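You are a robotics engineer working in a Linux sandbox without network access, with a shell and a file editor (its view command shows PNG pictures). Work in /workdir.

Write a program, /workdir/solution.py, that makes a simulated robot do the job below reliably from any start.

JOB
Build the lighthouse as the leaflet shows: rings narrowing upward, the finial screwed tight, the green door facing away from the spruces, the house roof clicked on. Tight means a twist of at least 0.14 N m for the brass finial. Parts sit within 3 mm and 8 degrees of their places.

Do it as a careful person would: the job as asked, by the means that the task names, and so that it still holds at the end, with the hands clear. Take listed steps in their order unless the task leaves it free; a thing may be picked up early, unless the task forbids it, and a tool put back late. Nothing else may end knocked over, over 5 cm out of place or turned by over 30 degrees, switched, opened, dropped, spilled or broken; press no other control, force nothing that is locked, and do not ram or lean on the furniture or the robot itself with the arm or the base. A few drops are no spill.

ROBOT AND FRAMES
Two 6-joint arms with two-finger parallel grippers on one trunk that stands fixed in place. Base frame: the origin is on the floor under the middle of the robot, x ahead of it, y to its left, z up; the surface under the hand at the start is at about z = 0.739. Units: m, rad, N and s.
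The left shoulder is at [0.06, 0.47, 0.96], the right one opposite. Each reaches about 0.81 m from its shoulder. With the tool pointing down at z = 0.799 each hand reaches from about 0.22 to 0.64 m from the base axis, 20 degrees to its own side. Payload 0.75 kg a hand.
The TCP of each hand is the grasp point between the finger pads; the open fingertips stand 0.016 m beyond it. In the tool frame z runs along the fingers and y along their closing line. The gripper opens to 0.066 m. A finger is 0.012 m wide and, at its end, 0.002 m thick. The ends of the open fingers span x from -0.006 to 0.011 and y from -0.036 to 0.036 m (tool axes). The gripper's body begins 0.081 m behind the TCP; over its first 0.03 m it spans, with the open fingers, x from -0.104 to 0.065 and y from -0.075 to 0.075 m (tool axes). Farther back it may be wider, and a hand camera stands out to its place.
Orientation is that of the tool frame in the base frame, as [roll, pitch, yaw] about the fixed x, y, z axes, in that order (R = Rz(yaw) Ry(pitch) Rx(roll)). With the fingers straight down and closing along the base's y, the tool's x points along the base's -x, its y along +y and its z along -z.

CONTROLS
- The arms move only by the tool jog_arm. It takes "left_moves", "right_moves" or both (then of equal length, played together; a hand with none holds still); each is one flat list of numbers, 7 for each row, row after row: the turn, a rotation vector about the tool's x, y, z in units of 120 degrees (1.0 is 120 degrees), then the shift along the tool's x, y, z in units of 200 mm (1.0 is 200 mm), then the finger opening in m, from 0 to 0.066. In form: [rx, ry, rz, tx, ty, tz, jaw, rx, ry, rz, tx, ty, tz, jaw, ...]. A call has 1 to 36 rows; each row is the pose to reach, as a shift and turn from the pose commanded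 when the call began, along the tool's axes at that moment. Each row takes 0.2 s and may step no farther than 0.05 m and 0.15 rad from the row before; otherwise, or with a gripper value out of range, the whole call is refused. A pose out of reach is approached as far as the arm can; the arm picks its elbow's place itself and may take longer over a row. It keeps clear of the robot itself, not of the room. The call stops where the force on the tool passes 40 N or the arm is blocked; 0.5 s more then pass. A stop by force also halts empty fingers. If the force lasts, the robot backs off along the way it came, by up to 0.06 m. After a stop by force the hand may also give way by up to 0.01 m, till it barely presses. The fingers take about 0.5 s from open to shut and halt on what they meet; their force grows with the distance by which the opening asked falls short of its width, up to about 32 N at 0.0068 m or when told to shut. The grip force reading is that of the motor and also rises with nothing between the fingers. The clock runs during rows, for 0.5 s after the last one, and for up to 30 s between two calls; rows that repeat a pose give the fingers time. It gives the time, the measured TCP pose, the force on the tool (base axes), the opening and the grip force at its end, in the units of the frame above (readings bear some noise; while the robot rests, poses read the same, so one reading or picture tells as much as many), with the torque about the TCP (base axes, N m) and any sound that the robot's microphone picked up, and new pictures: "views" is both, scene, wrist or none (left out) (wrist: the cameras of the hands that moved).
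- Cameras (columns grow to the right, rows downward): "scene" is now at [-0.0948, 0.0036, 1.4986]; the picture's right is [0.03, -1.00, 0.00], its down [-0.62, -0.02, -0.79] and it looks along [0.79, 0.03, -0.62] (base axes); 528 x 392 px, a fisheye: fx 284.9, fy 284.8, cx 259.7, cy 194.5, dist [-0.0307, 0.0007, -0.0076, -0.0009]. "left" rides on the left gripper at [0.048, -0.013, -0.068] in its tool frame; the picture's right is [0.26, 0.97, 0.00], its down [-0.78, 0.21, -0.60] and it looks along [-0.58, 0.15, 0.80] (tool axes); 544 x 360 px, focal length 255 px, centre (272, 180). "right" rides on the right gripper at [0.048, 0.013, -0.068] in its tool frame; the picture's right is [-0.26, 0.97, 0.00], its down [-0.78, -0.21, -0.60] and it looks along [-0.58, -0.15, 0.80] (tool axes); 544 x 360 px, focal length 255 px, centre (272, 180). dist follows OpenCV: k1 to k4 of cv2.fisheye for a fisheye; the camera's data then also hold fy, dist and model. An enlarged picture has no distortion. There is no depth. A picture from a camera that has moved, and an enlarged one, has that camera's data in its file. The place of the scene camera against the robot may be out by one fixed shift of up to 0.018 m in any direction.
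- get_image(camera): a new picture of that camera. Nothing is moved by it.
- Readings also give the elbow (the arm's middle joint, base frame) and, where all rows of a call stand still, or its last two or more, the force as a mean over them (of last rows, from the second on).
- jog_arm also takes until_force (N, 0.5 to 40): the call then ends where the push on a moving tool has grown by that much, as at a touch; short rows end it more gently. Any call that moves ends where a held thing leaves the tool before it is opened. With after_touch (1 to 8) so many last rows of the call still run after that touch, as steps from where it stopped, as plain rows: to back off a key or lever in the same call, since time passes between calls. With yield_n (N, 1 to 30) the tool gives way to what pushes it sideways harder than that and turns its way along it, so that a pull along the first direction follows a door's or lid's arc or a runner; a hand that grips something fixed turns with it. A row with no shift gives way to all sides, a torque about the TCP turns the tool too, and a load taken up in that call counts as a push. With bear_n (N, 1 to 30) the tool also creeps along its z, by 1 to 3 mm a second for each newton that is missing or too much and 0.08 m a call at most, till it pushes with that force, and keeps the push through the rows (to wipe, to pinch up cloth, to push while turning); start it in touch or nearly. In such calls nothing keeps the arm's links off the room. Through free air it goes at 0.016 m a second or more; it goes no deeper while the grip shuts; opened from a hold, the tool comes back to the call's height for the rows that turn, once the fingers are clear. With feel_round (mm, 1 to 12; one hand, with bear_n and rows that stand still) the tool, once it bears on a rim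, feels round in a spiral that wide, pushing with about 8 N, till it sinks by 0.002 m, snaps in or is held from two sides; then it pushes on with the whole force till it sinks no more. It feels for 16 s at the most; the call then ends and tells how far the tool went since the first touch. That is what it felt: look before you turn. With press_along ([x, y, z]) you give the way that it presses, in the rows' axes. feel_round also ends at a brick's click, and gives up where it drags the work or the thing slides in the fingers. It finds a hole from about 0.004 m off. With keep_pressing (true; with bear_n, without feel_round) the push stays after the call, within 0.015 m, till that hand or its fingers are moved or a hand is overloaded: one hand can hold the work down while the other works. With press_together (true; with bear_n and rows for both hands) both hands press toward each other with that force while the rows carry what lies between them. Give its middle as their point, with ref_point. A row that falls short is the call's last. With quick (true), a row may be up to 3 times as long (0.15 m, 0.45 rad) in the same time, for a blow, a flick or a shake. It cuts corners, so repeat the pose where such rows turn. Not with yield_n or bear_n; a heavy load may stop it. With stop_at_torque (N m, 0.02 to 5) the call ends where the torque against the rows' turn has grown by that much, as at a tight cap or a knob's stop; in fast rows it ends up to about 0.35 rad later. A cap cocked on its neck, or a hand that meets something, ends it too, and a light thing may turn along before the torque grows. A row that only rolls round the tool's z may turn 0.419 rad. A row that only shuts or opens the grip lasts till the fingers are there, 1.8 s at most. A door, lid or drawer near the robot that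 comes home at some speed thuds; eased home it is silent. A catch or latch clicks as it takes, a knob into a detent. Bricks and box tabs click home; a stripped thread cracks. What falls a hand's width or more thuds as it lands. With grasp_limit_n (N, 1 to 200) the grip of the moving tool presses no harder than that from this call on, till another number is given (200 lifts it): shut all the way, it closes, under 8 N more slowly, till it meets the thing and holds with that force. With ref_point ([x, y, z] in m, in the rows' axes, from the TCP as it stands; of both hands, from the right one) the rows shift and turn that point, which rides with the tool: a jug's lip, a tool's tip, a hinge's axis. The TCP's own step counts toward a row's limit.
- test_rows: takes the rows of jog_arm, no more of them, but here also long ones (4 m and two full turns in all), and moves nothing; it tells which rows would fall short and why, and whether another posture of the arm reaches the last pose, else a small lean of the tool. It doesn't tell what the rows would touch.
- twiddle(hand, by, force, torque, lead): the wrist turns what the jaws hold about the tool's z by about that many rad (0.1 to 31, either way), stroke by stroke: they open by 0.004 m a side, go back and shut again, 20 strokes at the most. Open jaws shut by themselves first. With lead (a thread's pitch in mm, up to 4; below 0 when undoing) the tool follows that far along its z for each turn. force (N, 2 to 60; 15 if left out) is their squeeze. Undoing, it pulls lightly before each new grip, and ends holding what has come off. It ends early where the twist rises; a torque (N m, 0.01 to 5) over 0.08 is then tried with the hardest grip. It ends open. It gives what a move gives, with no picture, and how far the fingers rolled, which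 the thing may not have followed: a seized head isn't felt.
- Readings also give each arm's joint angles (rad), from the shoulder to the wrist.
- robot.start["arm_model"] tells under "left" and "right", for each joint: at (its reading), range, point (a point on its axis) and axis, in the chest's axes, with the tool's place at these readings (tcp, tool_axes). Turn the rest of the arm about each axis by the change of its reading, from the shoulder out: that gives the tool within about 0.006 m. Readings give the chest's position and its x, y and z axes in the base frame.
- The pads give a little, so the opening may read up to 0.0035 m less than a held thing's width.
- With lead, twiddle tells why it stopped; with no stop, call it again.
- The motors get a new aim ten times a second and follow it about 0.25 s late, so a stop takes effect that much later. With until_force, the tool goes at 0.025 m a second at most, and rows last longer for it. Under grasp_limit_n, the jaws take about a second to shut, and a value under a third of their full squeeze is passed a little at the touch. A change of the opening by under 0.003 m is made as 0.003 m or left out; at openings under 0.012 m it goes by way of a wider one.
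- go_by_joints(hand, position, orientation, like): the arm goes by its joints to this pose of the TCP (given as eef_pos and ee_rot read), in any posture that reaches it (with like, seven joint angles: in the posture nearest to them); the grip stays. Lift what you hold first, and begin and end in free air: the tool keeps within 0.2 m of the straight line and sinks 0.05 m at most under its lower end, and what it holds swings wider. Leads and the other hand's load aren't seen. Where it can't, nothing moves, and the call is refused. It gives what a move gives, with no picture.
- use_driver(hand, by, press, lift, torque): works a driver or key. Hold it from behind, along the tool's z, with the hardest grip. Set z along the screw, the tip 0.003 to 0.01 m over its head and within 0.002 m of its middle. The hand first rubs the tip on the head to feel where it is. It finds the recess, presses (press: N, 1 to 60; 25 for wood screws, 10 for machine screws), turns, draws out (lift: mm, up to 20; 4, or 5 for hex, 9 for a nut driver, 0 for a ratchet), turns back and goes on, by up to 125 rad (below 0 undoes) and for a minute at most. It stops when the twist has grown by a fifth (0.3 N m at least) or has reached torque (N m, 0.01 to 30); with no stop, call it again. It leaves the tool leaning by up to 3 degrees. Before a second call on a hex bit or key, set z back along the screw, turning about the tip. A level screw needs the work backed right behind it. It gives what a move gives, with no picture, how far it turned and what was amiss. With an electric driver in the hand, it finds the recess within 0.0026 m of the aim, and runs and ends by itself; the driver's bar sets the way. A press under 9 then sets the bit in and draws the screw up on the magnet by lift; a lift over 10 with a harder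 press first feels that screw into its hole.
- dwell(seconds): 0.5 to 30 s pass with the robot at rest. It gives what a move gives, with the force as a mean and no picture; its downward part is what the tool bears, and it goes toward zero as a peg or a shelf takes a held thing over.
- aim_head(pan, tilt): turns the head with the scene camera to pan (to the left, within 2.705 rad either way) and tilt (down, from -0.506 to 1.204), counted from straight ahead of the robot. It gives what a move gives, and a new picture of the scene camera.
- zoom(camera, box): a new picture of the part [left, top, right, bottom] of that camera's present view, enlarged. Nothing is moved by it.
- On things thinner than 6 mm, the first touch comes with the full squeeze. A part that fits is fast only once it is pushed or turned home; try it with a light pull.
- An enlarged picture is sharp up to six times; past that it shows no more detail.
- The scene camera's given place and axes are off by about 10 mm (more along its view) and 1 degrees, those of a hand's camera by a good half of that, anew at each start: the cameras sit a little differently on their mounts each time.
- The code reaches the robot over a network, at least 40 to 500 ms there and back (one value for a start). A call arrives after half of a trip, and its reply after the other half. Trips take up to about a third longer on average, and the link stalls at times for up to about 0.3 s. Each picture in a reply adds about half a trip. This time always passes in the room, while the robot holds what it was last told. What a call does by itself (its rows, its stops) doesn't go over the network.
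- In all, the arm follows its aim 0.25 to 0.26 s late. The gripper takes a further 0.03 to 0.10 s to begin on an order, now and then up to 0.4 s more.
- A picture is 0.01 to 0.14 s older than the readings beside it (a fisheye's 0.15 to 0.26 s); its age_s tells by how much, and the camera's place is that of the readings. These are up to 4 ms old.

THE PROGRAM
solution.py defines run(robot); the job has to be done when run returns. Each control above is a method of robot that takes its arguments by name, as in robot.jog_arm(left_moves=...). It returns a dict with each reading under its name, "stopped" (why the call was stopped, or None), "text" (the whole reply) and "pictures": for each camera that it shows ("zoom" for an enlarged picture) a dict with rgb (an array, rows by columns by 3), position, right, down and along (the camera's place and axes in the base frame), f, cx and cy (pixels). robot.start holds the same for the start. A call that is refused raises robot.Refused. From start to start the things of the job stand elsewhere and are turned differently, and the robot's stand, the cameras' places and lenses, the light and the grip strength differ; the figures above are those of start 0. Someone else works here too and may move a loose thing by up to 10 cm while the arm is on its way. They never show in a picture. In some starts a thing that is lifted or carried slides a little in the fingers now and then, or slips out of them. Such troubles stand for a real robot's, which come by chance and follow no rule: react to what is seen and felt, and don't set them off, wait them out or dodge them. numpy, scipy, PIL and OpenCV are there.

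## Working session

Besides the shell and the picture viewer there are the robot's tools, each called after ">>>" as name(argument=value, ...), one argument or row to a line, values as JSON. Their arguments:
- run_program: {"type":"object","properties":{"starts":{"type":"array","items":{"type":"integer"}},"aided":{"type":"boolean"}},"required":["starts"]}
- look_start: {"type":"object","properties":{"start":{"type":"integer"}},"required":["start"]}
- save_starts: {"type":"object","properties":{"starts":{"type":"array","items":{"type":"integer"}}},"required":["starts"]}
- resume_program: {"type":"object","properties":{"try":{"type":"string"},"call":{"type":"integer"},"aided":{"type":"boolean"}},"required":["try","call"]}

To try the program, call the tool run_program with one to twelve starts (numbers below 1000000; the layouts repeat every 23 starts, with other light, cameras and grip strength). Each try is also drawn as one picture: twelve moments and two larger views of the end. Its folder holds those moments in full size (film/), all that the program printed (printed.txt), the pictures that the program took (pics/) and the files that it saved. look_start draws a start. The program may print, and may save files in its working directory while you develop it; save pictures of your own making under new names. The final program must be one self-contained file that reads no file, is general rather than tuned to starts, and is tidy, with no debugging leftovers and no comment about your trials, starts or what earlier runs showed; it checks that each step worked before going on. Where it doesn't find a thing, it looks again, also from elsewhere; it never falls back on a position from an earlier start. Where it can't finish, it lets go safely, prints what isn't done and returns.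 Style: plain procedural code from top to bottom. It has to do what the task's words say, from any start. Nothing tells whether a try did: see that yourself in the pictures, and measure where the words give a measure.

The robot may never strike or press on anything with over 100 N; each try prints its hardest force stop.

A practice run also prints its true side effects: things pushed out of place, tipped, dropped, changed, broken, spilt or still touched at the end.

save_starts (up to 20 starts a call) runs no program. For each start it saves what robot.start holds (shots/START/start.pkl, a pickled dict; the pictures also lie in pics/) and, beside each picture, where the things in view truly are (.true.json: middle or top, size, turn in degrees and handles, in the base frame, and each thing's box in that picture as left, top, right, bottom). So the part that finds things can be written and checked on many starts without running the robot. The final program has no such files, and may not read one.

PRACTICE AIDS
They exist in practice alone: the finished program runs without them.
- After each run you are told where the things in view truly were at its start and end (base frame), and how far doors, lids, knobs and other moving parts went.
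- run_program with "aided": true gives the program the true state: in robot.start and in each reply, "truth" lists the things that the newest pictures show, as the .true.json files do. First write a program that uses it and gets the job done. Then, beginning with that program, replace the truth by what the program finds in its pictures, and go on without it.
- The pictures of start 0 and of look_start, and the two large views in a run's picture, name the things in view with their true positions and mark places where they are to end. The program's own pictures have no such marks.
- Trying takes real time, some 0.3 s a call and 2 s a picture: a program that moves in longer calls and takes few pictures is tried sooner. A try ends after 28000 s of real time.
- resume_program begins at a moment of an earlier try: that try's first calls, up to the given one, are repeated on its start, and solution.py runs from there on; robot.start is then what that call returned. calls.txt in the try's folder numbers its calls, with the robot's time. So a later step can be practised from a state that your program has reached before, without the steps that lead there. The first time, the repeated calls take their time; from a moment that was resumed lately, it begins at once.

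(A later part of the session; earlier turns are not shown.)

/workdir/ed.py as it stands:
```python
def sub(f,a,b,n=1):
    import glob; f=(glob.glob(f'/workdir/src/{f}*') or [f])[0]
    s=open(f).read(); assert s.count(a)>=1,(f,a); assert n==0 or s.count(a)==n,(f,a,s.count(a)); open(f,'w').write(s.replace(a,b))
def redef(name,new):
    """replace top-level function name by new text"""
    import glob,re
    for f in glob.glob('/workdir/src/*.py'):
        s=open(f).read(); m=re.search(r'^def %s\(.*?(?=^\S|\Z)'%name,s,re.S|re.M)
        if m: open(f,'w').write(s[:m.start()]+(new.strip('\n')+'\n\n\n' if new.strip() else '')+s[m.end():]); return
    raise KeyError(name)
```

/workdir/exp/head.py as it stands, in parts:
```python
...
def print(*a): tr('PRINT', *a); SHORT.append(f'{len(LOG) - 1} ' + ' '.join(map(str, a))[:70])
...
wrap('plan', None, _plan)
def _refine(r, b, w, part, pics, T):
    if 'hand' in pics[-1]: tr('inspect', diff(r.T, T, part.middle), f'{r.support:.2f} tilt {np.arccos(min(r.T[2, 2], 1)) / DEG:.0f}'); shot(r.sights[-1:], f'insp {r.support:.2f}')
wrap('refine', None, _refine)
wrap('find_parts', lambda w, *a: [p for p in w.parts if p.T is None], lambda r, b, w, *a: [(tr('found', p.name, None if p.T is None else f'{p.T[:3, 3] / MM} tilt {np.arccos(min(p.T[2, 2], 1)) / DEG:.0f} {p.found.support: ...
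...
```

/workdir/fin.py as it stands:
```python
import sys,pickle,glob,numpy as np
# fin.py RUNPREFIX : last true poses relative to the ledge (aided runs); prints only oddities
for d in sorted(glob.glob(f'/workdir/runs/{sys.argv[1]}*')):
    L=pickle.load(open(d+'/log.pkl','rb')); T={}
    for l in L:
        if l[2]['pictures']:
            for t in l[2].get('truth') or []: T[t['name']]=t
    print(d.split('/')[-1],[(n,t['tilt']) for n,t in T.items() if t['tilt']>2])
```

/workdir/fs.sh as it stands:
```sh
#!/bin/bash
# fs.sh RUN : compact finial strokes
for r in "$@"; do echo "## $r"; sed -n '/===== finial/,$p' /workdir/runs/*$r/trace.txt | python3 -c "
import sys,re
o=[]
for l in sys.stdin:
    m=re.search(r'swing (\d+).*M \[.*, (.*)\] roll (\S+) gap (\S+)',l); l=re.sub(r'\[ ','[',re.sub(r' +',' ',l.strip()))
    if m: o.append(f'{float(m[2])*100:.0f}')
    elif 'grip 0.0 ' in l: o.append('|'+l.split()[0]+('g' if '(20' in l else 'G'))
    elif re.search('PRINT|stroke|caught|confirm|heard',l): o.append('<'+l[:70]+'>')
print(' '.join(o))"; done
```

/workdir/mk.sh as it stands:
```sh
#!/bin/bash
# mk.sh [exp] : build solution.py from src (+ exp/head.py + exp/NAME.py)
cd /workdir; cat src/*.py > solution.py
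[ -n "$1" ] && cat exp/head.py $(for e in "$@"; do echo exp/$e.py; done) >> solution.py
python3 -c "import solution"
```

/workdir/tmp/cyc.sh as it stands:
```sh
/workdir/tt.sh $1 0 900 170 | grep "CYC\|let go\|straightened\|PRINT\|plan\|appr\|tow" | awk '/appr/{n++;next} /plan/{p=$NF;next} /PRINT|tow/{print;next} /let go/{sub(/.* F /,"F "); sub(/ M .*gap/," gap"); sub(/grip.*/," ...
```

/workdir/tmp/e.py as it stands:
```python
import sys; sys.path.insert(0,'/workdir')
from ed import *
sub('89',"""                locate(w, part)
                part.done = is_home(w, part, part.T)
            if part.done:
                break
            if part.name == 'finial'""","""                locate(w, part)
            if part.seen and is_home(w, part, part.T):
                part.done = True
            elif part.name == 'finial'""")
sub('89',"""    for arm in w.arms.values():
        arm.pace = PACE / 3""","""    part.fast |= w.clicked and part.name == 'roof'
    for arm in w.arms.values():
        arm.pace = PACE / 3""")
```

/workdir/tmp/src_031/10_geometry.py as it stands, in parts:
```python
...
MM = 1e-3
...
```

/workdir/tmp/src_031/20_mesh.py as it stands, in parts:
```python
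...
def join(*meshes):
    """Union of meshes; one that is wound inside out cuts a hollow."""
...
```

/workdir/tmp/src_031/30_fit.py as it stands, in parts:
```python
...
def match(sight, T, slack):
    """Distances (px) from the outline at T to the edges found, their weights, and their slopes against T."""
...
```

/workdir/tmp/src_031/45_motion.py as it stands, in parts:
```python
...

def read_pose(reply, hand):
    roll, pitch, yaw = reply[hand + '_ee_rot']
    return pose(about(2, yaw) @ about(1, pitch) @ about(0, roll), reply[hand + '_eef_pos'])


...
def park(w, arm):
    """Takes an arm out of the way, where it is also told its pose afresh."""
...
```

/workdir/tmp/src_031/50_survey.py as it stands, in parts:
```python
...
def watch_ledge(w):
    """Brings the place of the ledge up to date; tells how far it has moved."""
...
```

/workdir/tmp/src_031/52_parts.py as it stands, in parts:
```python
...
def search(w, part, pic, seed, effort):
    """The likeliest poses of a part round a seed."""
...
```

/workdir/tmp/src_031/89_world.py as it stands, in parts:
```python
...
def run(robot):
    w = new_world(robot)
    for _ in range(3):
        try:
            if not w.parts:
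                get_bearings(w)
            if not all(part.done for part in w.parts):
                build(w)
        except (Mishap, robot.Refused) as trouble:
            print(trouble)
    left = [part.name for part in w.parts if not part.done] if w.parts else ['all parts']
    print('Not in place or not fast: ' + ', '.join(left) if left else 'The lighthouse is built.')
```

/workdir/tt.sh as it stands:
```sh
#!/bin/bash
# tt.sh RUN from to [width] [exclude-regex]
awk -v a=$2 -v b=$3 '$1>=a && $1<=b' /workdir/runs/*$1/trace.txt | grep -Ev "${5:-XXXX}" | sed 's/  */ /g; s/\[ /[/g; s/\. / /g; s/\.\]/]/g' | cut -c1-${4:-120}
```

```bash
cd /workdir && bash tmp/cyc.sh 047_start36
```

```text
g0.5r40>-45G0 3  True 3.8>0.8 F [0.5 -0.8 1.8] gap 14.0  => 63 CYC 0 [1.2 -0.7 1.2] [0 -0 0.4] 0.83 
g0.1l0>-0G0 3  True 0.4>0.4 F [-1.9 4.3 11 ] gap 14.8  => 108 CYC 1 [-0 0.4 0.6] [0 -0 -3.1] 0.80 
g0.1l0>-0G0 1  True 0.2>0.2 F [-3.4 4.6 11 ] gap 14.8  => 139 CYC 2 [-0.5 1.1 0.7] [0 0 5.3] 0.83 
g0.1l0>-0G0 3  True 0.2>0.2 F [-0.2 1.9 8.5] gap 15.2  => 184 CYC 3 [-0.1 1.2 0.4] [0 0 -0.1] 0.81 
g0.1l0>-0G0 1  True 2.6>0.4 F [2.6 -3.7 -0.4] gap 15.2  => 217 CYC 4 [0.1 0.9 0.6] [0 0 3.9] 0.83 
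g0.1l0>-0G0 2  True 0.0>0.0 F [-2.5 5.2 9.9] gap 14.8  => 255 CYC 5 [-0.1 1.6 0.4] [0 0 7] 0.81 
g0.1l0>-0G0 1  True 0.4>0.4 F [-2 4.9 8.4] gap 14.8  => 286 CYC 6 [0.2 0.9 0.6] [0 0 -0.1] 0.83 
g0.1l0>-0G0 3  True 2.7>0.2 F [2.4 -4.7 -2.4] gap 14.4  => 335 CYC 7 [-0.4 0.9 0.8] [0 0 2.8] 0.82 
g0.1l0>-0G0 3  True 3.1>0.1 F [1.1 -3.5 -2.1] gap 14.8  => 381 CYC 8 [-0.1 0.7 0.8] [0 0 -2.5] 0.86 
g0.1l0>-0G0 3  True 0.5>0.5 F [-0.5 3 6.4] gap 14.4  => 423 CYC 9 [-0.4 1.2 0.4] [0 -0 -0.5] 0.80 
g0.1l0>-0G0 3  True 0.8>0.2 F [3.2 -5.3 -1.1] gap 14.4  => 465 CYC 10 [-0.3 0.9 0.5] [0 0 4.7] 0.84 
g0.1l0>-0G0 1  True 0.1>0.1 F [-2 5.6 8.5] gap 15.2  => 496 CYC 11 [0.3 0.9 0.4] [0 0 -0.1] 0.82 
g0.1l0>-0G0 3  True 2.1>0.1 F [3.2 -5 -1.5] gap 15.2  => 545 CYC 12 [-0.4 0.7 0.1] [0 -0 1.9] 0.79 
g0.1l0>-0G0 1  True 0.7>0.7 F [-2.2 4.7 11.8] gap 14.8  => 576 CYC 13 [-0.3 0.8 0.5] [0 0 -1.4] 0.83 
g0.1l0>-0G0 1  True 0.2>0.2 F [-0.3 3.4 6.9] gap 15.2  => 606 CYC 14 [-0.5 1.3 0.5] [0 0 -3.4] 0.84 
g0.1l0>-0G0 3  True 0.6>0.6 F [-1.5 3.5 10.9] gap 15.2  => 648 CYC 15 [-0.4 1.2 0.4] [0 0 6.2] 0.84 
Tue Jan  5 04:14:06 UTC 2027
```

```bash
cd /workdir; cat > tmp/bias.py <<'E'
import sys,re,glob,numpy as np,collections
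np.set_printoptions(precision=1,suppress=True)
D=collections.defaultdict(list); N=collections.defaultdict(list)
for d in sorted(sum([glob.glob(f'/workdir/runs/{r}_*') for r in sys.argv[1].split(',')],[])):
    cur=None
    for l in open(d+'/trace.txt'):
        m=re.match(r'\d+ plan ([a-z ]+) ',l)
        if m: name=m[1]; h=(re.findall(r'g\d\.\d([lr])',l) or ['?'])[0]
        m=re.search(r'enter q \[(\S+),',l)
        if m: q0=float(m[1]); cur=[]; n=0
        if cur is None: continue
        if '  appr' in l: n+=1
        m=re.search(r'  on \S+ \[(.*?)\]',l)
        if m: cur.append(np.array(m[1].split(),float))
        if 'sits True' in l or 'grip 0.0 (8' in l or 'caught True' in l:
            c=[p for p in cur if p[2]<-4.5]
            if c:
                p=c[0]; o=np.array([np.cos(q0),np.sin(q0)]); s=np.array([-o[1],o[0]])
                key='ring' if 'ring' in name else name
                D[key,h].append([p[:2]@o,p[:2]@s]); N[key,h].append(n)
            cur=None
for k in sorted(D): a=np.array(D[k]); print(k,len(a),a.mean(0),a.std(0),np.bincount(N[k])[1:])
E
python3 tmp/bias.py 027,030,031; python3 tmp/bias.py 043,044,047
```

```text
('bell post', 'l') 1 [-0.  -0.1] [0. 0.] [1]
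('bell post', 'r') 15 [-0.4 -0.1] [0.4 0.5] [12  1  2]
('chimney', 'r') 14 [-0.1  0.2] [0.8 0.9] [11  1  2]
('dome', 'l') 12 [0.4 0.4] [0.3 0.4] [12]
('finial', 'r') 3 [ 0.8 -0.4] [0.3 0.3] [3]
('gallery', 'l') 13 [-0.3  0. ] [0.6 0.4] [12  1]
('house', 'r') 10 [0.2 0. ] [0.7 0.6] [9 0 1]
('lens', 'r') 13 [-0.1 -0.1] [0.4 0.4] [13]
('plinth', 'l') 14 [-0.1 -0.1] [0.6 0.5] [13  0  1]
('ring', 'l') 83 [-0.1 -0. ] [0.5 0.5] [74  4  5]
('ring', 'r') 1 [-0.  -0.1] [0. 0.] [1]
('roof', 'r') 14 [-0.2 -0.2] [0.8 0.6] [13  1]
('shed', 'l') 8 [ 2.2 -0.4] [0.4 0.4] [4 4]
('shed', 'r') 15 [ 0.7 -0.2] [0.7 0.5] [11  2  2]
('spruce', 'l') 4 [ 0.3 -0.1] [0.7 1. ] [3 0 1]
('spruce', 'r') 39 [ 0.2 -0. ] [0.9 0.3] [33  5  1]
('window', 'r') 13 [0.4 0.2] [1.  0.9] [11  2]
('bell post', 'l') 15 [-0.7 -0.5] [0.7 0.4] [6 1 8]
('bell post', 'r') 25 [-0.5  0.2] [0.5 0.3] [18  1  6]
```

```bash
cd /workdir && grep -n "^def " src/50_survey.py src/52_parts.py src/55_calibrate.py | cut -c1-110 && python3 - <<'E'
import re,glob
s=''.join(open(f).read() for f in sorted(glob.glob('src/*.py')))
for n in ('watch_ledge','place_ledge','review','find_parts','get_bearings'):
    print(re.search(r'^def %s\(.*?(?=^\S|\Z)'%n,s,re.S|re.M)[0].rstrip()); print()
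E
```

```text
src/50_survey.py:4:def mosaic(tiles, f=1600, size=(2500, 900)):
src/50_survey.py:20:def project(pic, points):
src/50_survey.py:24:def on_level(pic, uv, z):
src/50_survey.py:30:def on_ray(T, camera, z):
src/50_survey.py:36:def top_view(pic, z, cell=3 * MM):
src/50_survey.py:42:def paint_map(pic, mesh, T, canvas=None):
src/50_survey.py:53:def stone_gain(pic, T):
src/50_survey.py:58:def find_flat(shown, points, mesh, weights):
src/50_survey.py:74:def find_ledge(pic, table):
src/50_survey.py:81:def find_mats(pic, ledge):
src/50_survey.py:89:def find_leaflet(pic, ledge):
src/50_survey.py:103:def behind(leaflet, points):
src/50_survey.py:109:def find_tabletop(pic, leaflet):
src/50_survey.py:118:def zoom(w, u, v, half=43):
src/50_survey.py:129:def survey(w):
src/50_survey.py:135:def scene_picture(w, point=None, half=25):
src/50_survey.py:141:def fit_flat(pic, mesh, T, growth=1e-5, stretch=1e-5, others=()):
src/50_survey.py:148:def best_of(fits):
src/50_survey.py:152:def fit_mat(pic, T):
src/50_survey.py:156:def rides(w, part):
src/50_survey.py:161:def place_ledge(w, T):
src/50_survey.py:172:def watch_ledge(w):
src/50_survey.py:188:def find_furniture(w, picture):
src/52_parts.py:4:def slabs(w):
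src/52_parts.py:9:def outside(rim, points):
src/52_parts.py:14:def grounded(w, part, T, eye):
src/52_parts.py:38:def screens(w, pic, part, T):
src/52_parts.py:47:def fit_part(w, part, pics, T, tilt, height, reaches=(8, 5, 3), aside=6 * MM):
src/52_parts.py:64:def lookalikes(part, T):
src/52_parts.py:72:def likeliest(expected, rivals):
src/52_parts.py:77:def levelled(part, T):
src/52_parts.py:84:def slid(w, part, pic, T):
src/52_parts.py:90:def refine(w, part, pics, T):
src/52_parts.py:100:def attitudes(part, effort):
src/52_parts.py:110:def explained(w, pic):
src/52_parts.py:121:def unlike_table(w, pic):
src/52_parts.py:129:def seeds(w, pic, paint, known, count):
src/52_parts.py:145:def search(w, part, pic, seed, effort):
src/52_parts.py:156:def is_new(w, pic, known, part, T):
src/52_parts.py:163:def misses(part, T):
src/52_parts.py:168:def find_parts(w, pic, wanted=None):
src/52_parts.py:191:def review(w, pic):
src/55_calibrate.py:6:def adjusted(camera, x):
src/55_calibrate.py:11:def finger_screen(arm, gap):
src/55_calibrate.py:15:def find_mount(arm, pics):
src/55_calibrate.py:24:def calibrate(w, rounds):
src/55_calibrate.py:67:def view_poses(w, room, arm, point, distance, margin):
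src/55_calibrate.py:78:def hand_picture(w, arm):
src/55_calibrate.py:84:def look_round(w, arm):
src/55_calibrate.py:101:def get_bearings(w):
def watch_ledge(w):
    """Brings the place of the ledge up to date; tells how far it has moved."""
    def tried(T):
        return fit_flat(pic, LEDGE, T, others=[(part.mesh, inv(w.head) @ T @ inv(w.ledge) @ part.T) for part in riders])

    riders = [part for part in w.parts if rides(w, part)]
    pic = scene_picture(w, w.ledge[:3, 3], 55)
    found = tried(w.ledge)
    if found.score < 0.55:
        pic = scene_picture(w)
        guesses = sorted((slide(pic, LEDGE, inv(w.head) @ w.ledge @ pose(about(2, yaw)), 0.15, cells=45)
                          for yaw in np.arange(0, 360, 3) * DEG), key=lambda guess: -guess[0])
        found = best_of([found, *(tried(on_ray(w.head @ T, w.head, w.ledge[2, 3])) for _, T in guesses[:8])])
    return place_ledge(w, found.T)

def place_ledge(w, T):
    """Notes that the ledge, with the parts on it, is now at T; tells how far it has moved."""
    moved = norm(apply(T - w.ledge, LEDGE['V']), axis=1).max()
    for part in w.parts:
        if rides(w, part):
            part.T, part.seen = T @ inv(w.ledge) @ part.T, part.seen if moved < 2 * MM else []
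    w.ledge = T
    w.furniture = furniture(w)
    return moved

def review(w, pic):
    """Finds the mats anew if they have moved, and forgets the places of the parts that a picture from the head does not show there."""
    C = inv(w.head)
    things = [(LEDGE, C @ w.ledge), *((part.mesh, C @ part.T) for part in w.parts if part.T is not None)]
    for k, mat in enumerate(w.mats):
        found = fit_flat(pic, PAD, mat, others=things)
        if found.score < 0.6:
            found = best_of([found, fit_mat(pic, find_mats(pic, w.ledge)[k])])
        w.mats[k] = found.T
    w.furniture = furniture(w)
    for part in w.parts:
        built_in = part.done and (part.on_rod or any(other.base is part and other.done for other in w.parts))
        if part.T is not None and not built_in:
            found = fit_part(w, part, [pic], part.T, 0.02, MM, (5, 3))
            if found.support < (0.3 if part.done else 0.55) and found.sights[0]['line']['share'] > 0.5:
                part.T, part.done = None, False

def find_parts(w, pic, wanted=None):
    """Looks in a picture for the parts whose place is unknown, for a wanted one also round its goal; the clearest are taken first."""
    pic['tone'] = tone(pic['rgb'])
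    offers = []
    for effort, enough in enumerate((0.8, 0.75, 0.7 if 'hand' in pic else 0.55)):
        missing = {part.name: part for part in w.parts if part.T is None}
        known = explained(w, pic)
        spots = {paint: seeds(w, pic, paint, known, 2 + 2 * sum(paint in part.paints for part in w.parts if part.T is None))
                 for paint in {paint for part in missing.values() for paint in part.paints}}
        offers += [(part.name, found) for part in missing.values() for paint in part.paints for seed in spots[paint]
                   for found in search(w, part, pic, seed, effort)]
        if wanted and wanted.T is None:
            offers += [(wanted.name, found) for height in (0, wanted.socket)
                       for found in search(w, wanted, pic, apply(goal_of(w, wanted), wanted.middle + height * Z), effort)]
        for name, found in sorted(offers, key=lambda offer: -offer[1].score):
            part = next((part for part in [wanted, *w.parts] if part and part.name == name and part.T is None), None)
            if part and found.support > enough - 0.1 and found.score > 0 and is_new(w, pic, known, part, found.T):
                found = refine(w, part, [pic], found.T)
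                if found.support > min(enough + 0.1 * misses(part, found.T), 0.85) and is_new(w, pic, known, part, found.T):
                    part.T, part.seen, part.found, part.effort = found.T, [pic], found, effort
                    known = explained(w, pic)

def get_bearings(w):
    """Surveys the table and calibrates both arms against it."""
    for arm in w.arms.values():
        park(w, arm)
    w.robot.aim_head(pan=0.0, tilt=0.9)
    note(w, w.robot.dwell(seconds=1.0))
    scene, rounds = find_furniture(w, survey(w)), []
    for arm in w.arms.values():
        shots = look_round(w, arm)
        while watch_ledge(w) > 3 * MM:
            scene = find_furniture(w, survey(w))
            shots = look_round(w, arm)
        find_mount(arm, shots)
        gain = np.median([stone_gain(pic, inv(pic['camera']) @ w.ledge) for pic in shots[:8]], axis=0)
        arm.gain = arm.gain * gain / gain[1]
        rounds.append((w.ledge, [scene, *(dict(pic, rgb=pic['rgb'] * np.float32(gain / gain[1])) for pic in shots)]))
    calibrate(w, rounds)
    scene = scene_picture(w)
    w.leaflet = find_leaflet(scene, w.ledge)
    w.tabletop = find_tabletop(scene, w.leaflet)
    w.furniture = furniture(w)
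    w.parts = new_kit(w.size)
    find_parts(w, scene)
    put_hardest_first(w)
```

```bash
cd /workdir && python3 - <<'E'
from ed import *
sub('45_motion','''def read_pose(reply, hand):''','''class Unsafe(Exception):
    """The work cannot safely go on."""


def read_pose(reply, hand):''')
sub('70_handle','''    park(w, arm)
    watch_ledge(w)
    pics =''','''    park(w, arm)
    if all(watch_ledge(w) > 5 * MM for _ in range(4)):
        raise Unsafe('the ledge does not stand still')
    pics =''')
sub('89_world','''            print(trouble)
    left''','''            print(trouble)
        except Unsafe as trouble:
            print(trouble)
            break
    left''')
sub('52_parts',"part.T, part.seen, part.found, part.effort = found.T, [pic], found, effort","part.T, part.seen = found.T, [pic]")
sub('exp/head.py',"def _refine(r, b, w, part, pics, T):\n","def _refine(r, b, w, part, pics, T):\n    part.found, part.effort = r, 0\n")
E
./mk.sh full && cat exp/full.py
```

```text
CAP[:] = [2400, 11000, 2]
```

>>> run_program(
  starts=[65,64,25,27,52,32],
  aided=true,
)

```text
start 65: the program ran to its end; ended at 2242 s after 1154 calls; force stops 0; side effects: none; picture: runs/048_start65/film.png
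truly, at the start (base frame, m): granite ledge middle [0.523, -0.04, 0.85], turned -174.0 degrees; tower plinth middle [0.422, 0.166, 0.762], turned -111.0 degrees; large red ring middle [0.548, 0.265, 0.768], turned -88.0 degrees; large white ring middle [0.393, 0.405, 0.751], turned 11.0 degrees; medium red ring middle [0.599, 0.107, 0.751], turned 152.0 degrees; medium white ring middle [0.453, 0.269, 0.768], turned -54.0 degrees; small red ring middle [0.607, 0.345, 0.768], turned 102.0 degrees; small white ring middle [0.511, 0.17, 0.768], turned -176.0 degrees; railed gallery middle [0.545, 0.345, 0.768], turned -88.0 degrees; amber lens middle [0.38, -0.253, 0.752], turned 73.0 degrees; lantern window middle [0.424, -0.342, 0.754], turned -45.0 degrees; lantern dome middle [0.612, 0.226, 0.768], turned 154.0 degrees; keeper house middle [0.547, -0.249, 0.775], turned 20.0 degrees; brick chimney middle [0.453, -0.285, 0.774], turned -106.0 degrees; oil shed middle [0.633, -0.46, 0.759], turned 13.0 degrees; toy spruce middle [0.598, -0.185, 0.776], turned 25.0 degrees
truly, at the end (base frame, m): granite ledge middle [0.387, -0.051, 0.85], turned 132.0 degrees; large red ring middle [0.415, -0.127, 0.784], turned 135.0 degrees; large white ring middle [0.415, -0.127, 0.804], turned 34.0 degrees; medium red ring middle [0.415, -0.127, 0.824], turned 145.0 degrees; medium white ring middle [0.415, -0.128, 0.844], turned 165.0 degrees; small red ring middle [0.415, -0.127, 0.864], turned 25.0 degrees; small white ring middle [0.416, -0.127, 0.884], turned 81.0 degrees; railed gallery middle [0.415, -0.127, 0.904], turned -75.0 degrees; amber lens middle [0.415, -0.127, 0.915], turned 72.0 degrees; lantern window middle [0.415, -0.128, 0.917], turned -4.0 degrees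; lantern dome middle [0.415, -0.127, 0.94], turned 159.0 degrees; keeper house middle [0.4, -0.026, 0.774], turned 132.0 degrees; oil shed middle [0.359, 0.037, 0.775], turned 132.0 degrees; toy spruce middle [0.308, -0.045, 0.786], turned 39.0 degrees; toy spruce middle [0.307, 0.006, 0.786], turned 128.0 degrees; toy spruce middle [0.338, -0.081, 0.786], turned 13.0 degrees
1155 calls 3723s cpu 255s 506MB; 101 ledge moved 15.1; 127 ledge moved 4.2; 170 ledge moved 17.1; 172 unconfirmed bell post; 232 unconfirmed bell post; 1154 The lighthouse is built.

start 64: the program ran to its end; ended at 2024 s after 1009 calls; force stops 0; side effects: none; picture: runs/048_start64/film.png
truly, at the start (base frame, m): granite ledge middle [0.484, -0.01, 0.84], turned -77.0 degrees; tower plinth middle [0.396, 0.155, 0.755], turned -167.0 degrees; large red ring middle [0.416, 0.287, 0.761], turned -6.0 degrees; large white ring middle [0.36, 0.401, 0.755], turned -26.0 degrees; medium red ring middle [0.55, 0.225, 0.761], turned -167.0 degrees; medium white ring middle [0.328, 0.293, 0.744], turned -82.0 degrees; small red ring middle [0.631, 0.348, 0.744], turned -83.0 degrees; small white ring middle [0.483, 0.18, 0.761], turned 36.0 degrees; railed gallery middle [0.475, 0.365, 0.76], turned -83.0 degrees; amber lens middle [0.404, -0.246, 0.745], turned -6.0 degrees; lantern window middle [0.388, -0.409, 0.747], turned 9.0 degrees; lantern dome middle [0.543, 0.304, 0.76], turned 156.0 degrees; keeper house middle [0.499, -0.282, 0.768], turned 69.0 degrees; brick chimney middle [0.363, -0.307, 0.75], turned 32.0 degrees; oil shed middle [0.63, -0.393, 0.768], turned -11.0 degrees; toy spruce middle [0.552, -0.138, 0.751], turned -7.0 degrees
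truly, at the end (base frame, m): granite ledge middle [0.4, 0.012, 0.84], turned -31.0 degrees; tower plinth middle [0.351, 0.075, 0.76], turned -26.0 degrees; large red ring middle [0.351, 0.075, 0.776], turned 7.0 degrees; large white ring middle [0.351, 0.075, 0.795], turned 100.0 degrees; medium red ring middle [0.352, 0.075, 0.815], turned 27.0 degrees; medium white ring middle [0.352, 0.075, 0.834], turned -163.0 degrees; small red ring middle [0.351, 0.075, 0.854], turned -113.0 degrees; railed gallery middle [0.351, 0.075, 0.893], turned -135.0 degrees; lantern window middle [0.353, 0.074, 0.905], turned -47.0 degrees; lantern dome middle [0.351, 0.075, 0.927], turned 130.0 degrees; keeper house middle [0.397, -0.015, 0.767], turned -30.0 degrees; oil shed middle [0.452, -0.06, 0.767], turned -31.0 degrees; toy spruce middle [0.491, -0.016, 0.778], turned -52.0 degrees; toy spruce middle [0.475, 0.03, 0.778], turned 179.0 degrees; toy spruce middle [0.437, 0.055, 0.778], turned 50.0 degrees; fog bell middle [0.322, -0.003, 0.771], turned -78.0 degrees
1010 calls 3500s cpu 298s 503MB; 99 ledge moved 6.7; 1009 The lighthouse is built.

start 25: the program ran to its end; ended at 2753 s after 1062 calls; force stops 0; side effects: none; picture: runs/048_start25/film.png
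truly, at the start (base frame, m): granite ledge middle [0.486, 0.019, 0.855], turned -69.0 degrees; tower plinth middle [0.452, 0.216, 0.768], turned -95.0 degrees; large red ring middle [0.546, 0.29, 0.772], turned -95.0 degrees; large white ring middle [0.468, 0.38, 0.772], turned -95.0 degrees; medium red ring middle [0.597, 0.22, 0.772], turned 169.0 degrees; medium white ring middle [0.46, 0.298, 0.772], turned -95.0 degrees; small red ring middle [0.649, 0.374, 0.772], turned -110.0 degrees; small white ring middle [0.538, 0.208, 0.772], turned -95.0 degrees; railed gallery middle [0.382, 0.33, 0.754], turned -23.0 degrees; amber lens middle [0.295, -0.302, 0.756], turned 52.0 degrees; lantern window middle [0.401, -0.337, 0.776], turned -104.0 degrees; lantern dome middle [0.667, 0.279, 0.772], turned -81.0 degrees; keeper house middle [0.469, -0.234, 0.78], turned 59.0 degrees; brick chimney middle [0.316, -0.353, 0.75], turned 79.0 degrees; oil shed middle [0.46, -0.474, 0.759], turned 153.0 degrees; toy spruce middle [0.609, -0.181, 0.781], turned 8.0 degrees
truly, at the end (base frame, m): granite ledge middle [0.412, 0.029, 0.855], turned -28.0 degrees; tower plinth middle [0.358, 0.092, 0.772], turned -87.0 degrees; large red ring middle [0.359, 0.092, 0.788], turned -137.0 degrees; large white ring middle [0.358, 0.091, 0.808], turned 59.0 degrees; medium red ring middle [0.359, 0.091, 0.829], turned -176.0 degrees; medium white ring middle [0.359, 0.092, 0.849], turned -178.0 degrees; small red ring middle [0.359, 0.092, 0.87], turned -160.0 degrees; railed gallery middle [0.358, 0.092, 0.91], turned -50.0 degrees; lantern dome middle [0.358, 0.092, 0.946], turned -132.0 degrees; keeper house middle [0.41, 0.001, 0.779], turned -28.0 degrees; oil shed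 middle [0.469, -0.044, 0.779], turned -28.0 degrees; toy spruce middle [0.449, 0.075, 0.79], turned 23.0 degrees; toy spruce middle [0.508, 0.003, 0.79], turned -177.0 degrees; toy spruce middle [0.489, 0.051, 0.79], turned -157.0 degrees; fog bell middle [0.332, 0.009, 0.784], turned -58.0 degrees; brass finial middle [0.359, 0.092, 0.968], turned 151.0 degrees
1063 calls 4292s cpu 394s 495MB; 102 ledge moved 9.0; 360 house: it is not where it was; 1062 The lighthouse is built.

start 27: the program ran to its end; ended at 2003 s after 941 calls; force stops 0; side effects: none; picture: runs/048_start27/film.png
truly, at the start (base frame, m): granite ledge middle [0.528, 0.065, 0.852], turned -36.0 degrees; tower plinth middle [0.442, 0.299, 0.769], turned 13.0 degrees; large red ring middle [0.533, 0.373, 0.773], turned -85.0 degrees; large white ring middle [0.403, 0.506, 0.765], turned 115.0 degrees; medium red ring middle [0.614, 0.28, 0.773], turned -87.0 degrees; medium white ring middle [0.394, 0.373, 0.757], turned 149.0 degrees; small red ring middle [0.687, 0.488, 0.766], turned 89.0 degrees; small white ring middle [0.533, 0.269, 0.773], turned -113.0 degrees; railed gallery middle [0.52, 0.464, 0.773], turned 107.0 degrees; amber lens middle [0.442, -0.169, 0.775], turned -30.0 degrees; lantern window middle [0.398, -0.254, 0.76], turned 83.0 degrees; lantern dome middle [0.647, 0.375, 0.773], turned 20.0 degrees; keeper house middle [0.488, -0.243, 0.78], turned -46.0 degrees; brick chimney middle [0.37, -0.188, 0.763], turned -6.0 degrees; oil shed middle [0.612, -0.309, 0.781], turned 61.0 degrees; toy spruce middle [0.691, -0.13, 0.769], turned 94.0 degrees
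truly, at the end (base frame, m): granite ledge middle [0.386, 0.006, 0.852], turned 32.0 degrees; tower plinth middle [0.309, -0.009, 0.773], turned 180.0 degrees; large red ring middle [0.309, -0.008, 0.788], turned 87.0 degrees; large white ring middle [0.309, -0.008, 0.808], turned -132.0 degrees; medium red ring middle [0.309, -0.008, 0.827], turned -158.0 degrees; medium white ring middle [0.31, -0.009, 0.846], turned 58.0 degrees; small red ring middle [0.309, -0.009, 0.866], turned -53.0 degrees; railed gallery middle [0.309, -0.009, 0.904], turned 65.0 degrees; amber lens middle [0.31, -0.009, 0.914], turned -12.0 degrees; lantern window middle [0.309, -0.008, 0.916], turned 47.0 degrees; lantern dome middle [0.309, -0.008, 0.938], turned -22.0 degrees; keeper house middle [0.408, -0.009, 0.779], turned 32.0 degrees; brick chimney middle [0.409, -0.008, 0.819], turned -58.0 degrees; oil shed middle [0.474, 0.018, 0.78], turned 31.0 degrees; toy spruce middle [0.453, 0.073, 0.791], turned 173.0 degrees; toy spruce middle [0.366, 0.058, 0.791], turned 35.0 degrees
942 calls 3248s cpu 275s 497MB; 102 ledge moved 29.1; 113 spruce: no grasp leads to its place; 941 The lighthouse is built.

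start 52: the program ran to its end; ended at 2292 s after 1018 calls; force stops 0; side effects: none; picture: runs/048_start52/film.png
truly, at the start (base frame, m): granite ledge middle [0.503, -0.016, 0.86], turned 93.0 degrees; tower plinth middle [0.444, 0.196, 0.772], turned -89.0 degrees; large red ring middle [0.529, 0.28, 0.777], turned -89.0 degrees; large white ring middle [0.388, 0.424, 0.759], turned 5.0 degrees; medium red ring middle [0.638, 0.147, 0.77], turned -105.0 degrees; medium white ring middle [0.39, 0.278, 0.771], turned 116.0 degrees; small red ring middle [0.68, 0.36, 0.768], turned 98.0 degrees; small white ring middle [0.531, 0.198, 0.777], turned -89.0 degrees; railed gallery middle [0.527, 0.363, 0.776], turned -89.0 degrees; amber lens middle [0.381, -0.287, 0.76], turned -15.0 degrees; lantern window middle [0.386, -0.357, 0.762], turned 173.0 degrees; lantern dome middle [0.649, 0.291, 0.776], turned -151.0 degrees; keeper house middle [0.482, -0.287, 0.784], turned 42.0 degrees; brick chimney middle [0.452, -0.355, 0.783], turned -143.0 degrees; oil shed middle [0.621, -0.4, 0.784], turned 103.0 degrees; toy spruce middle [0.506, -0.173, 0.769], turned 155.0 degrees
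truly, at the end (base frame, m): granite ledge middle [0.397, -0.01, 0.86], turned 41.0 degrees; tower plinth middle [0.318, -0.039, 0.776], turned 118.0 degrees; large red ring middle [0.318, -0.039, 0.792], turned -101.0 degrees; large white ring middle [0.319, -0.038, 0.813], turned 12.0 degrees; medium red ring middle [0.319, -0.039, 0.833], turned -49.0 degrees; medium white ring middle [0.318, -0.039, 0.854], turned -59.0 degrees; small red ring middle [0.318, -0.038, 0.875], turned -17.0 degrees; small white ring middle [0.318, -0.038, 0.895], turned -109.0 degrees; railed gallery middle [0.319, -0.039, 0.915], turned -125.0 degrees; amber lens middle [0.318, -0.039, 0.926], turned 9.0 degrees; lantern window middle [0.318, -0.04, 0.928], turned -155.0 degrees; lantern dome middle [0.318, -0.039, 0.952], turned 168.0 degrees; keeper house middle [0.422, -0.023, 0.783], turned 41.0 degrees; brick chimney middle [0.422, -0.023, 0.825], turned -139.0 degrees; oil shed middle [0.487, 0.017, 0.783], turned -139.0 degrees; toy spruce middle [0.455, 0.071, 0.795], turned -90.0 degrees
1019 calls 3971s cpu 259s 517MB; 100 ledge moved 5.9; 232 spruce: the grasp missed; 604 medium white ring: a pose was out of reach; 1018 The lighthouse is built.

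start 32: the program ran to its end; ended at 2278 s after 1035 calls; force stops 1, the hardest at 40 N; side effects: none; picture: runs/048_start32/film.png
truly, at the start (base frame, m): granite ledge middle [0.526, -0.009, 0.849], turned -84.0 degrees; tower plinth middle [0.417, 0.185, 0.761], turned -28.0 degrees; large red ring middle [0.533, 0.289, 0.766], turned -5.0 degrees; large white ring middle [0.429, 0.427, 0.748], turned -108.0 degrees; medium red ring middle [0.623, 0.189, 0.766], turned 125.0 degrees; medium white ring middle [0.413, 0.262, 0.766], turned -78.0 degrees; small red ring middle [0.599, 0.394, 0.766], turned -91.0 degrees; small white ring middle [0.547, 0.219, 0.766], turned -11.0 degrees; railed gallery middle [0.516, 0.369, 0.765], turned -84.0 degrees; amber lens middle [0.396, -0.35, 0.75], turned 8.0 degrees; lantern window middle [0.417, -0.277, 0.752], turned -74.0 degrees; lantern dome middle [0.611, 0.296, 0.765], turned -84.0 degrees; keeper house middle [0.58, -0.148, 0.757], turned -176.0 degrees; oil shed middle [0.517, -0.472, 0.753], turned 100.0 degrees; toy spruce middle [0.726, -0.208, 0.755], turned -26.0 degrees; toy spruce middle [0.679, -0.267, 0.78], turned -84.0 degrees
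truly, at the end (base frame, m): granite ledge middle [0.437, 0.009, 0.849], turned -34.0 degrees; tower plinth middle [0.39, 0.078, 0.765], turned -36.0 degrees; large red ring middle [0.39, 0.077, 0.781], turned -37.0 degrees; large white ring middle [0.39, 0.077, 0.802], turned 20.0 degrees; medium red ring middle [0.39, 0.077, 0.823], turned -148.0 degrees; medium white ring middle [0.389, 0.077, 0.843], turned 26.0 degrees; small red ring middle [0.39, 0.078, 0.864], turned -93.0 degrees; railed gallery middle [0.389, 0.078, 0.904], turned -124.0 degrees; lantern dome middle [0.39, 0.078, 0.94], turned -115.0 degrees; keeper house middle [0.433, -0.018, 0.772], turned -34.0 degrees; oil shed middle [0.488, -0.069, 0.773], turned 146.0 degrees; toy spruce middle [0.531, -0.025, 0.784], turned -126.0 degrees; toy spruce middle [0.516, 0.024, 0.784], turned 5.0 degrees; toy spruce middle [0.478, 0.052, 0.784], turned -161.0 degrees; fog bell middle [0.355, -0.003, 0.777], turned -27.0 degrees; brass finial middle [0.39, 0.078, 0.962], turned -142.0 degrees
1036 calls 3787s cpu 327s 497MB; 101 ledge moved 7.9; 156 house: stopped in row 36 (left hand): the force on the tool passed its; 1035 The lighthouse is built.
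```

```bash
cd /workdir; ./tt.sh 048_start65 127 290 140 | grep -v "seat\|  on\|appr\|plan [hs]" | cut -c1-140; echo; ./tt.sh 048_start32 113 185 160 | grep -v "seat\|  on\|appr\|plan [bs]"
```

```text
127 PRINT ledge moved 4.2
138 plan bell post 1.5 g0.1r-22>-23G0
138 towed off by [3 -6.5 0 ] [-0 -0 -0.6] [0.676, 0.484]
138 ===== bell post 339s
138 plan bell post 1.5 g0.1r-22>-23G0
140 inspect [-1.9 0.5 0.8] [-0 0 0.4] 0.92 tilt 0
140 plan bell post 1.5 g0.1r-22>-23G0
146 grip 0.0 () gap 15.5 off [-0.2 0.5 0.2] F [-6.7 -0.6 1.1]
147 on 15.0 [703 -416 789.2] lag -0.1 F [6 0.4 -2.4]
148 on 25.0 [701.2 -416.1 811.9] lag -2.5 F [1.6 -0.1 -2.9]
150 inhand [0.3 -0 -0.1] [0.6 -0.3 -0.3] 0.81
152 inhand [0 0 -0] [0 0 -0] 0.79
152 enter q [0.95, 0.94, 0.93, -0.41, 1.28, 1.71] give 1.14
156 on -2.3 [-0.1 0.1 0 ] lag -0.2 F [-0.3 1.3 0.4]
157 on -2.3 [-0 0.2 -2 ] lag 0.1 F [-0.1 0 0.6]
158 on -2.3 [-0.4 -0.2 -4.7] lag -0.4 F [-0.9 0 0.9]
159 on -2.3 [-0.3 -0 -6.9] lag -0.3 F [0.1 0 1.6]
160 on -4.6 [-0.3 -0 -10.3] lag 0.9 F [0.6 0.7 1.7]
161 on -4.6 [-0.1 0.4 -11.4] lag 4.3 F [-2.8 -2.5 5.9]
162 on -4.6 [0.1 0.6 -11.5] lag 8.8 F [-6.8 -6.2 11.4]
163 inhand [0 0.1 -0 ] [-0 0.2 0 ] 0.76
163 sits True [0.1 0.7 0.1] [0.1 -0.2 0.1]
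163 straightened True 0.2 > 0.2
163 let go [0.1 0.6 8.8] rot [-0.1 -0.4 0.1] F [-6.8 -6.2 11.4] M [-0.19, 0.09, -0.03] roll 0.052 gap 15.5 grip 30.8
165 grip 0.03691629214938659 () gap 36.6 off [-1.1 1.5 -3.2] F [-2.6 -3.6 -0.2]
170 PRINT ledge moved 17.1
172 confirm False [0.17, 0.06]
172 PRINT unconfirmed bell post
172 --- try 2 bell post
184 found bell post [427.1 -34.9 774.4] tilt 93 0.82
184 plan bell post 7.0 g0.5l49>-45G0
187 inspect [2.8 -0.1 -2.5] [3.6 -1.7 -0.2] 0.84 tilt 93
187 plan bell post 7.2 g0.5l48>-45G0
193 grip 0.0 () gap 14.1 off [1.8 -0.2 0.9] F [-1.7 3.2 2.2]
194 on 15.0 [-48.1 32.1 -6.7] lag -3.2 F [1.9 -3.7 -2.6]
195 on 25.0 [-47.9 31.8 17.7] lag -3.8 F [2.3 -4 -2 ]
197 inhand [-2.8 -0.1 0.8] [-0.7 -0.3 0.7] 0.81
199 inhand [-0.3 0.1 0.4] [-0.1 -0.2 0.1] 0.80
199 enter q [-0.8, 0.88, 1.22, -0.88, 0.52, 1.22] give 1.55
203 on -3.1 [1.3 -0.6 1.4] lag 2.0 F [-0.1 0.6 0.6]
204 on -3.1 [0.9 -0.4 -1.3] lag 2.4 F [-2.7 3.9 2.1]
205 on -3.1 [1.6 -1.3 -1.3] lag 5.5 F [-5.3 5.7 5 ]
206 on 0.0 [2 -1.6 -1.5] lag 5.3 F [-1.4 2.2 2.4]
207 on -3.1 [1.6 -2.1 -1.9] lag 8.0 F [-2.8 4.2 5.4]
211 on -3.1 [1.4 0.1 -0.4] lag 0.2 F [-3.8 2.6 2.6]
212 on -3.1 [1.5 -0.7 -1.4] lag 2.3 F [-3.9 3.4 3 ]
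213 on -3.1 [1.5 -1.7 -2.3] lag 4.5 F [-4.8 5.5 4 ]
214 on 0.0 [1 -1.8 -7.3] lag -0.5 F [-2.7 2.2 1.6]
215 on -6.2 [1.1 -2 -9.8] lag 3.2 F [-5 6.4 4.6]
216 on -6.2 [1.4 -2.6 -11.3] lag 7.9 F [-11.1 14.7 11.3]
217 inhand [-0.3 0.1 -0.6] [-0.5 -1.3 0.6] 0.80
217 sits True [1.4 -2.4 1 ] [-1.4 -1.1 -0.4]
219 inhand [0.5 -0.1 -1 ] [0.1 4.2 -0.3] 0.84
222 inhand [-0.2 0.1 0.3] [-0.1 -1.5 0.2] 0.74
224 inhand [0 -0.1 -0 ] [-0.1 -0.7 0.1] 0.78
224 straightened True 1.8 > 0.5
224 let go [0 0.7 0.8] rot [0.2 0.2 -0.4] F [-5.3 7.1 4.2] M [0.02, 0.01, 0.05] roll 0.040 gap 14.1 grip 30.7
226 grip 0.032916292149386586 () gap 32.9 off [-0.2 -0.1 -0.1] F [-0 -0.2 -0.6]
231 ledge moved 1.0
232 confirm False [0.13, 0.05]
232 PRINT unconfirmed bell post
232 --- try 3 bell post
244 found bell post [595.8 -173.2 746.7] tilt 85 0.90
244 found spruce [590.1 -163.4 757.8] tilt 100 0.82
244 plan bell post 18.2 g0.5r-18>-13R g0.5r47>-38G0
246 inspect [-1.2 0.2 0.3] [-2.1 -0.4 -0.6] 0.91 tilt 85
246 plan bell post 17.5 g0.5r-16>-13R g0.5r47>-38G0
252 grip 0.0 () gap 14.1 off [-0.7 0.9 0.1] F [-2.5 -1.3 0.8]
253 on 15.0 [160 -122.5 -20.7] lag -3.7 F [2.3 0.3 -2.8]
254 on 25.0 [160.3 -121.9 5.4] lag -2.6 F [1.7 0.7 -2.2]
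256 inhand [0.4 -0.1 0.2] [0.1 -0.8 0.5] 0.87
257 enter q [0.45, 0.53, 1.66, -0.27, 0.96, 1.64] give 0.73
260 on -1.5 [5.6 1.5 4.7] lag 2.2 F [-0.4 -0.7 0.8]
261 on -1.5 [5.3 1.5 4.7] lag 3.7 F [-0.7 -0.4 0.7]
261 let go [5.3 1.5 3.7] rot [0.2 -0.9 0.2] F [-0.7 -0.4 0.7] M [0.05, 0.04, 0.0] roll 0.001 gap 14.1 grip 30.6
263 grip 0.04491629214938658 () gap 45.1 off [0.1 1.9 -0.4] F [0.3 0.5 -0.8]
264 --- try 4 bell post
264 plan bell post 6.8 g0.5r47>-38G0
266 inspect [3.3 4.3 0.2] [-0.2 0.3 -0.5] 0.90 tilt 85
266 plan bell post 6.8 g0.5r40>-45G0
272 grip 0.0 () gap 15.2 off [-0.1 0 0.3] F [0.8 -0.7 3.1]
273 on 15.0 [7.8 -5.1 9.9] lag 0.5 F [4.8 0.2 -2.2]
274 on 25.0 [6.8 -4.7 34.5] lag 0.2 F [2.2 -0.1 -2.4]
276 inhand [0.1 -0.1 -0.4] [-0.2 0.3 0.2] 0.81
278 inhand [-0.1 -0.1 0.1] [0.1 -0 -0.1] 0.81
278 enter q [1.06, 0.88, 1.22, -0.92, 1.08, 1.84] give 1.18
282 on -2.3 [-0 1 0.5] lag 0.4 F [-2.9 -4.5 1 ]
283 on -2.3 [-0 1 -1.5] lag 0.6 F [-3.2 -6.7 3.7]
284 on 0.0 [1.7 0.4 -2.1] lag 0.0 F [-2.3 -0.7 3.4]
285 on -2.3 [1.7 0.4 -2.1] lag 2.4 F [-3.9 -3.8 4.6]
289 on -2.4 [-0 2.9 1.7] lag 1.5 F [-2.6 -4.6 0.9]
290 on -2.4 [-0 2.3 0.1] lag 2.3 F [-1.8 -4.4 2.2]

114 inspect [-0.3 -0.7 0.6] [1.2 0 0 ] 0.83 tilt 89
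114 plan house 7.4 g1.0r-24>-23R g1.0l-52>37G0
121 grip 0.0 () gap 54.1 off [-0 0.9 0.3] F [2.1 0.1 6.4]
122 on 15.0 [575.5 -143.9 772.8] lag -6.4 F [6.8 4.1 -2.9]
123 on 25.0 [575.1 -144.8 796.6] lag -7.7 F [-1.3 -0.3 -2.5]
125 inhand [-0.2 -0.2 0.4] [0.2 -0.7 0.1] 0.81
126 enter q [0.93, 0.43, 1.96, 0.5, 0.5, -1.06] give 0.73
129 on -1.5 [-0.6 -0.7 1.5] lag -1.0 F [-0.8 -1 0.4]
130 on -1.5 [-1.1 -0.6 0.4] lag -0.6 F [0.3 -0.3 1.3]
131 on -1.5 [-1.1 -0.4 0.4] lag 0.9 F [-0.5 -2.9 4.9]
131 let go [-1.1 -0.4 0.9] rot [0.1 0.2 -0.4] F [-0.5 -2.9 4.9] M [0.0, -0.02, -0.01] roll -0.002 gap 54.1 grip 32.4
133 grip 0.066 () gap 66.0 off [0.6 -0.5 -0 ] F [-0.1 -0.1 0.1]
134 --- try 2 house
134 plan house 3.0 g1.0l-52>37G0
139 inspect [0.6 -0.1 0.1] [0 0 179.3] 0.87 tilt 90
139 plan house 4.5 g1.0r45>-45R g0.0r0>0G0
144 inspect [-0.4 -0.3 1.1] [-0.8 -1.5 179.3] 0.58 tilt 89
144 plan house 2.9 g1.0l-52>37G0
153 grip 0.0 () gap 53.6 off [-0.7 0.3 1.1] F [-1.5 2.7 1.8]
154 on 15.0 [-0.9 -0 13.6] lag -2.2 F [1.5 -3.3 -3.7]
155 on 25.0 [-0.4 0.3 38.7] lag -2.1 F [2.1 -2.9 -4 ]
156 ~ jog_arm stopped in row 36 (left hand): the force on the tool passed its limit at 40 N (the readings are from after the stop); the commanded pose is now th
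156 PRINT house: stopped in row 36 (left hand): the force on the tool passed its limit at 40 N (the readings are from after the stop); the commanded pose is now
160 inhand [1.3 0 -0.9] [-0.1 -0.4 -0.5] 0.94
161 enter q [-0.63, 0.61, 1.74, -0.06, 1.43, -0.06] give 0.43
164 on -1.5 [-0 -0.1 2.4] lag -0.1 F [-2.5 2.4 1.8]
165 on -1.5 [0.1 0.1 1.3] lag 0.3 F [-1.9 2.2 1.9]
166 on -1.5 [-0 0.1 0.7] lag 1.2 F [-2.6 2 2.9]
167 on -1.5 [0.1 0 0.6] lag 2.6 F [-2.9 1.5 8.8]
167 let go [0.1 0 2.6] rot [-0 0.1 0.2] F [-2.9 1.5 8.8] M [0.25, 0.1, -0.05] roll 0.064 gap 53.6 grip 33.2
169 grip 0.066 () gap 65.8 off [0.3 0.1 -0.5] F [0.6 -0.6 -0.9]
175 --- try 3 house
175 plan house 0.9 g0.1l-23>-22G0
177 inspect [0.4 0 0.2] [-0 0 -0.5] 0.93 tilt 0
177 plan house 0.9 g0.1l-23>-22G0
183 grip 0.0 () gap 38.0 off [-0.2 -0.1 1.2] F [-2.6 1.6 2 ]
184 on 15.0 [-3.9 3.7 26.9] lag 0.6 F [-0.1 0.3 -3.5]
185 on 25.0 [-5.3 4.5 51.1] lag -0.1 F [0 0.8 -4.1]
```

```bash
cd /workdir && ./fs.sh 048_start65 048_start64 048_start25 048_start27 048_start52 048_start32 | sed 's/\[[^>]*>/>/g' | cut -c1-520; python3 fin.py 048 2>&1 | tail -8 | cut -c1-200
```

```text
## 048_start65
|984G <1001 caught True > <1005 stroke right lean 0 angle 300 > |1009g 4 0 9 |1020g 3 2 3 |1034g 1 2 5 |1046g 5 4 3 |1060g 7 1 6 |1072g 4 2 4 |1084g 7 5 6 4 4 3 5 2 2 3 |1101g 7 3 7 3 1 5 1 3 3 9 |1117g 4 16 |1124g 8 7 22 23 25 30 <1142 confirm True > <1154 PRINT The lighthouse is built.>
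## 048_start64
|848G |873G <891 caught True > <895 stroke left lean 0 angle 300 > |900g 3 5 3 |912g 4 0 2 |922g 4 5 3 |933g 5 5 1 |943g 4 0 5 |953g 1 2 1 |964g 1 6 6 2 6 3 4 4 16 |980g 23 16 12 10 24 35 <997 confirm True > <1009 PRINT The lighthouse is built.>
## 048_start25
|893G |917G <936 caught True > <940 stroke left lean 0 angle 300 > |946g 3 4 3 |958g 6 1 1 |969g 0 5 3 |980g 4 -1 3 |994g 3 4 9 |1005g 2 3 1 |1015g 3 3 1 2 -1 5 8 20 |1032g 25 25 26 21 12 6 22 <1050 confirm True > <1062 PRINT The lighthouse is built.>
## 048_start27
|796G <814 caught False > <825 caught True > <829 stroke right lean 0 angle 300 > |835g 3 6 2 |846g 3 5 3 |856g 2 1 3 |868g 5 5 4 |878g 0 6 5 |889g 2 2 8 |899g 7 2 4 13 17 |910g 6 17 21 22 18 13 9 <929 confirm True > <941 PRINT The lighthouse is built.>
## 048_start52
|850G <868 caught True > <873 stroke right lean 0 angle 300 > |878g 2 0 3 |889g 1 7 5 |900g 5 4 3 |911g 4 5 0 |922g 1 3 3 |933g 9 4 5 |945g 5 1 7 5 6 3 5 3 4 5 |964g 4 5 3 3 3 4 4 4 4 10 |980g 14 7 21 |989g 14 3 7 20 29 <1006 confirm True > <1018 PRINT The lighthouse is built.>
## 048_start32
|863G |886G <904 caught True > <908 stroke left lean 0 angle 300 > |912g 5 0 5 |923g 0 3 3 |934g 3 0 2 |944g 3 6 5 |954g 1 -1 -1 |966g 2 2 3 |976g 3 2 3 1 2 2 5 1 1 5 |994g 3 3 3 1 5 9 28 |1007g 13 11 8 22 30 <1023 confirm True > <1035 PRINT The lighthouse is built.>
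048_start25 []
048_start27 []
048_start32 []
048_start52 []
048_start64 [('tower plinth', 180)]
048_start65 []
```

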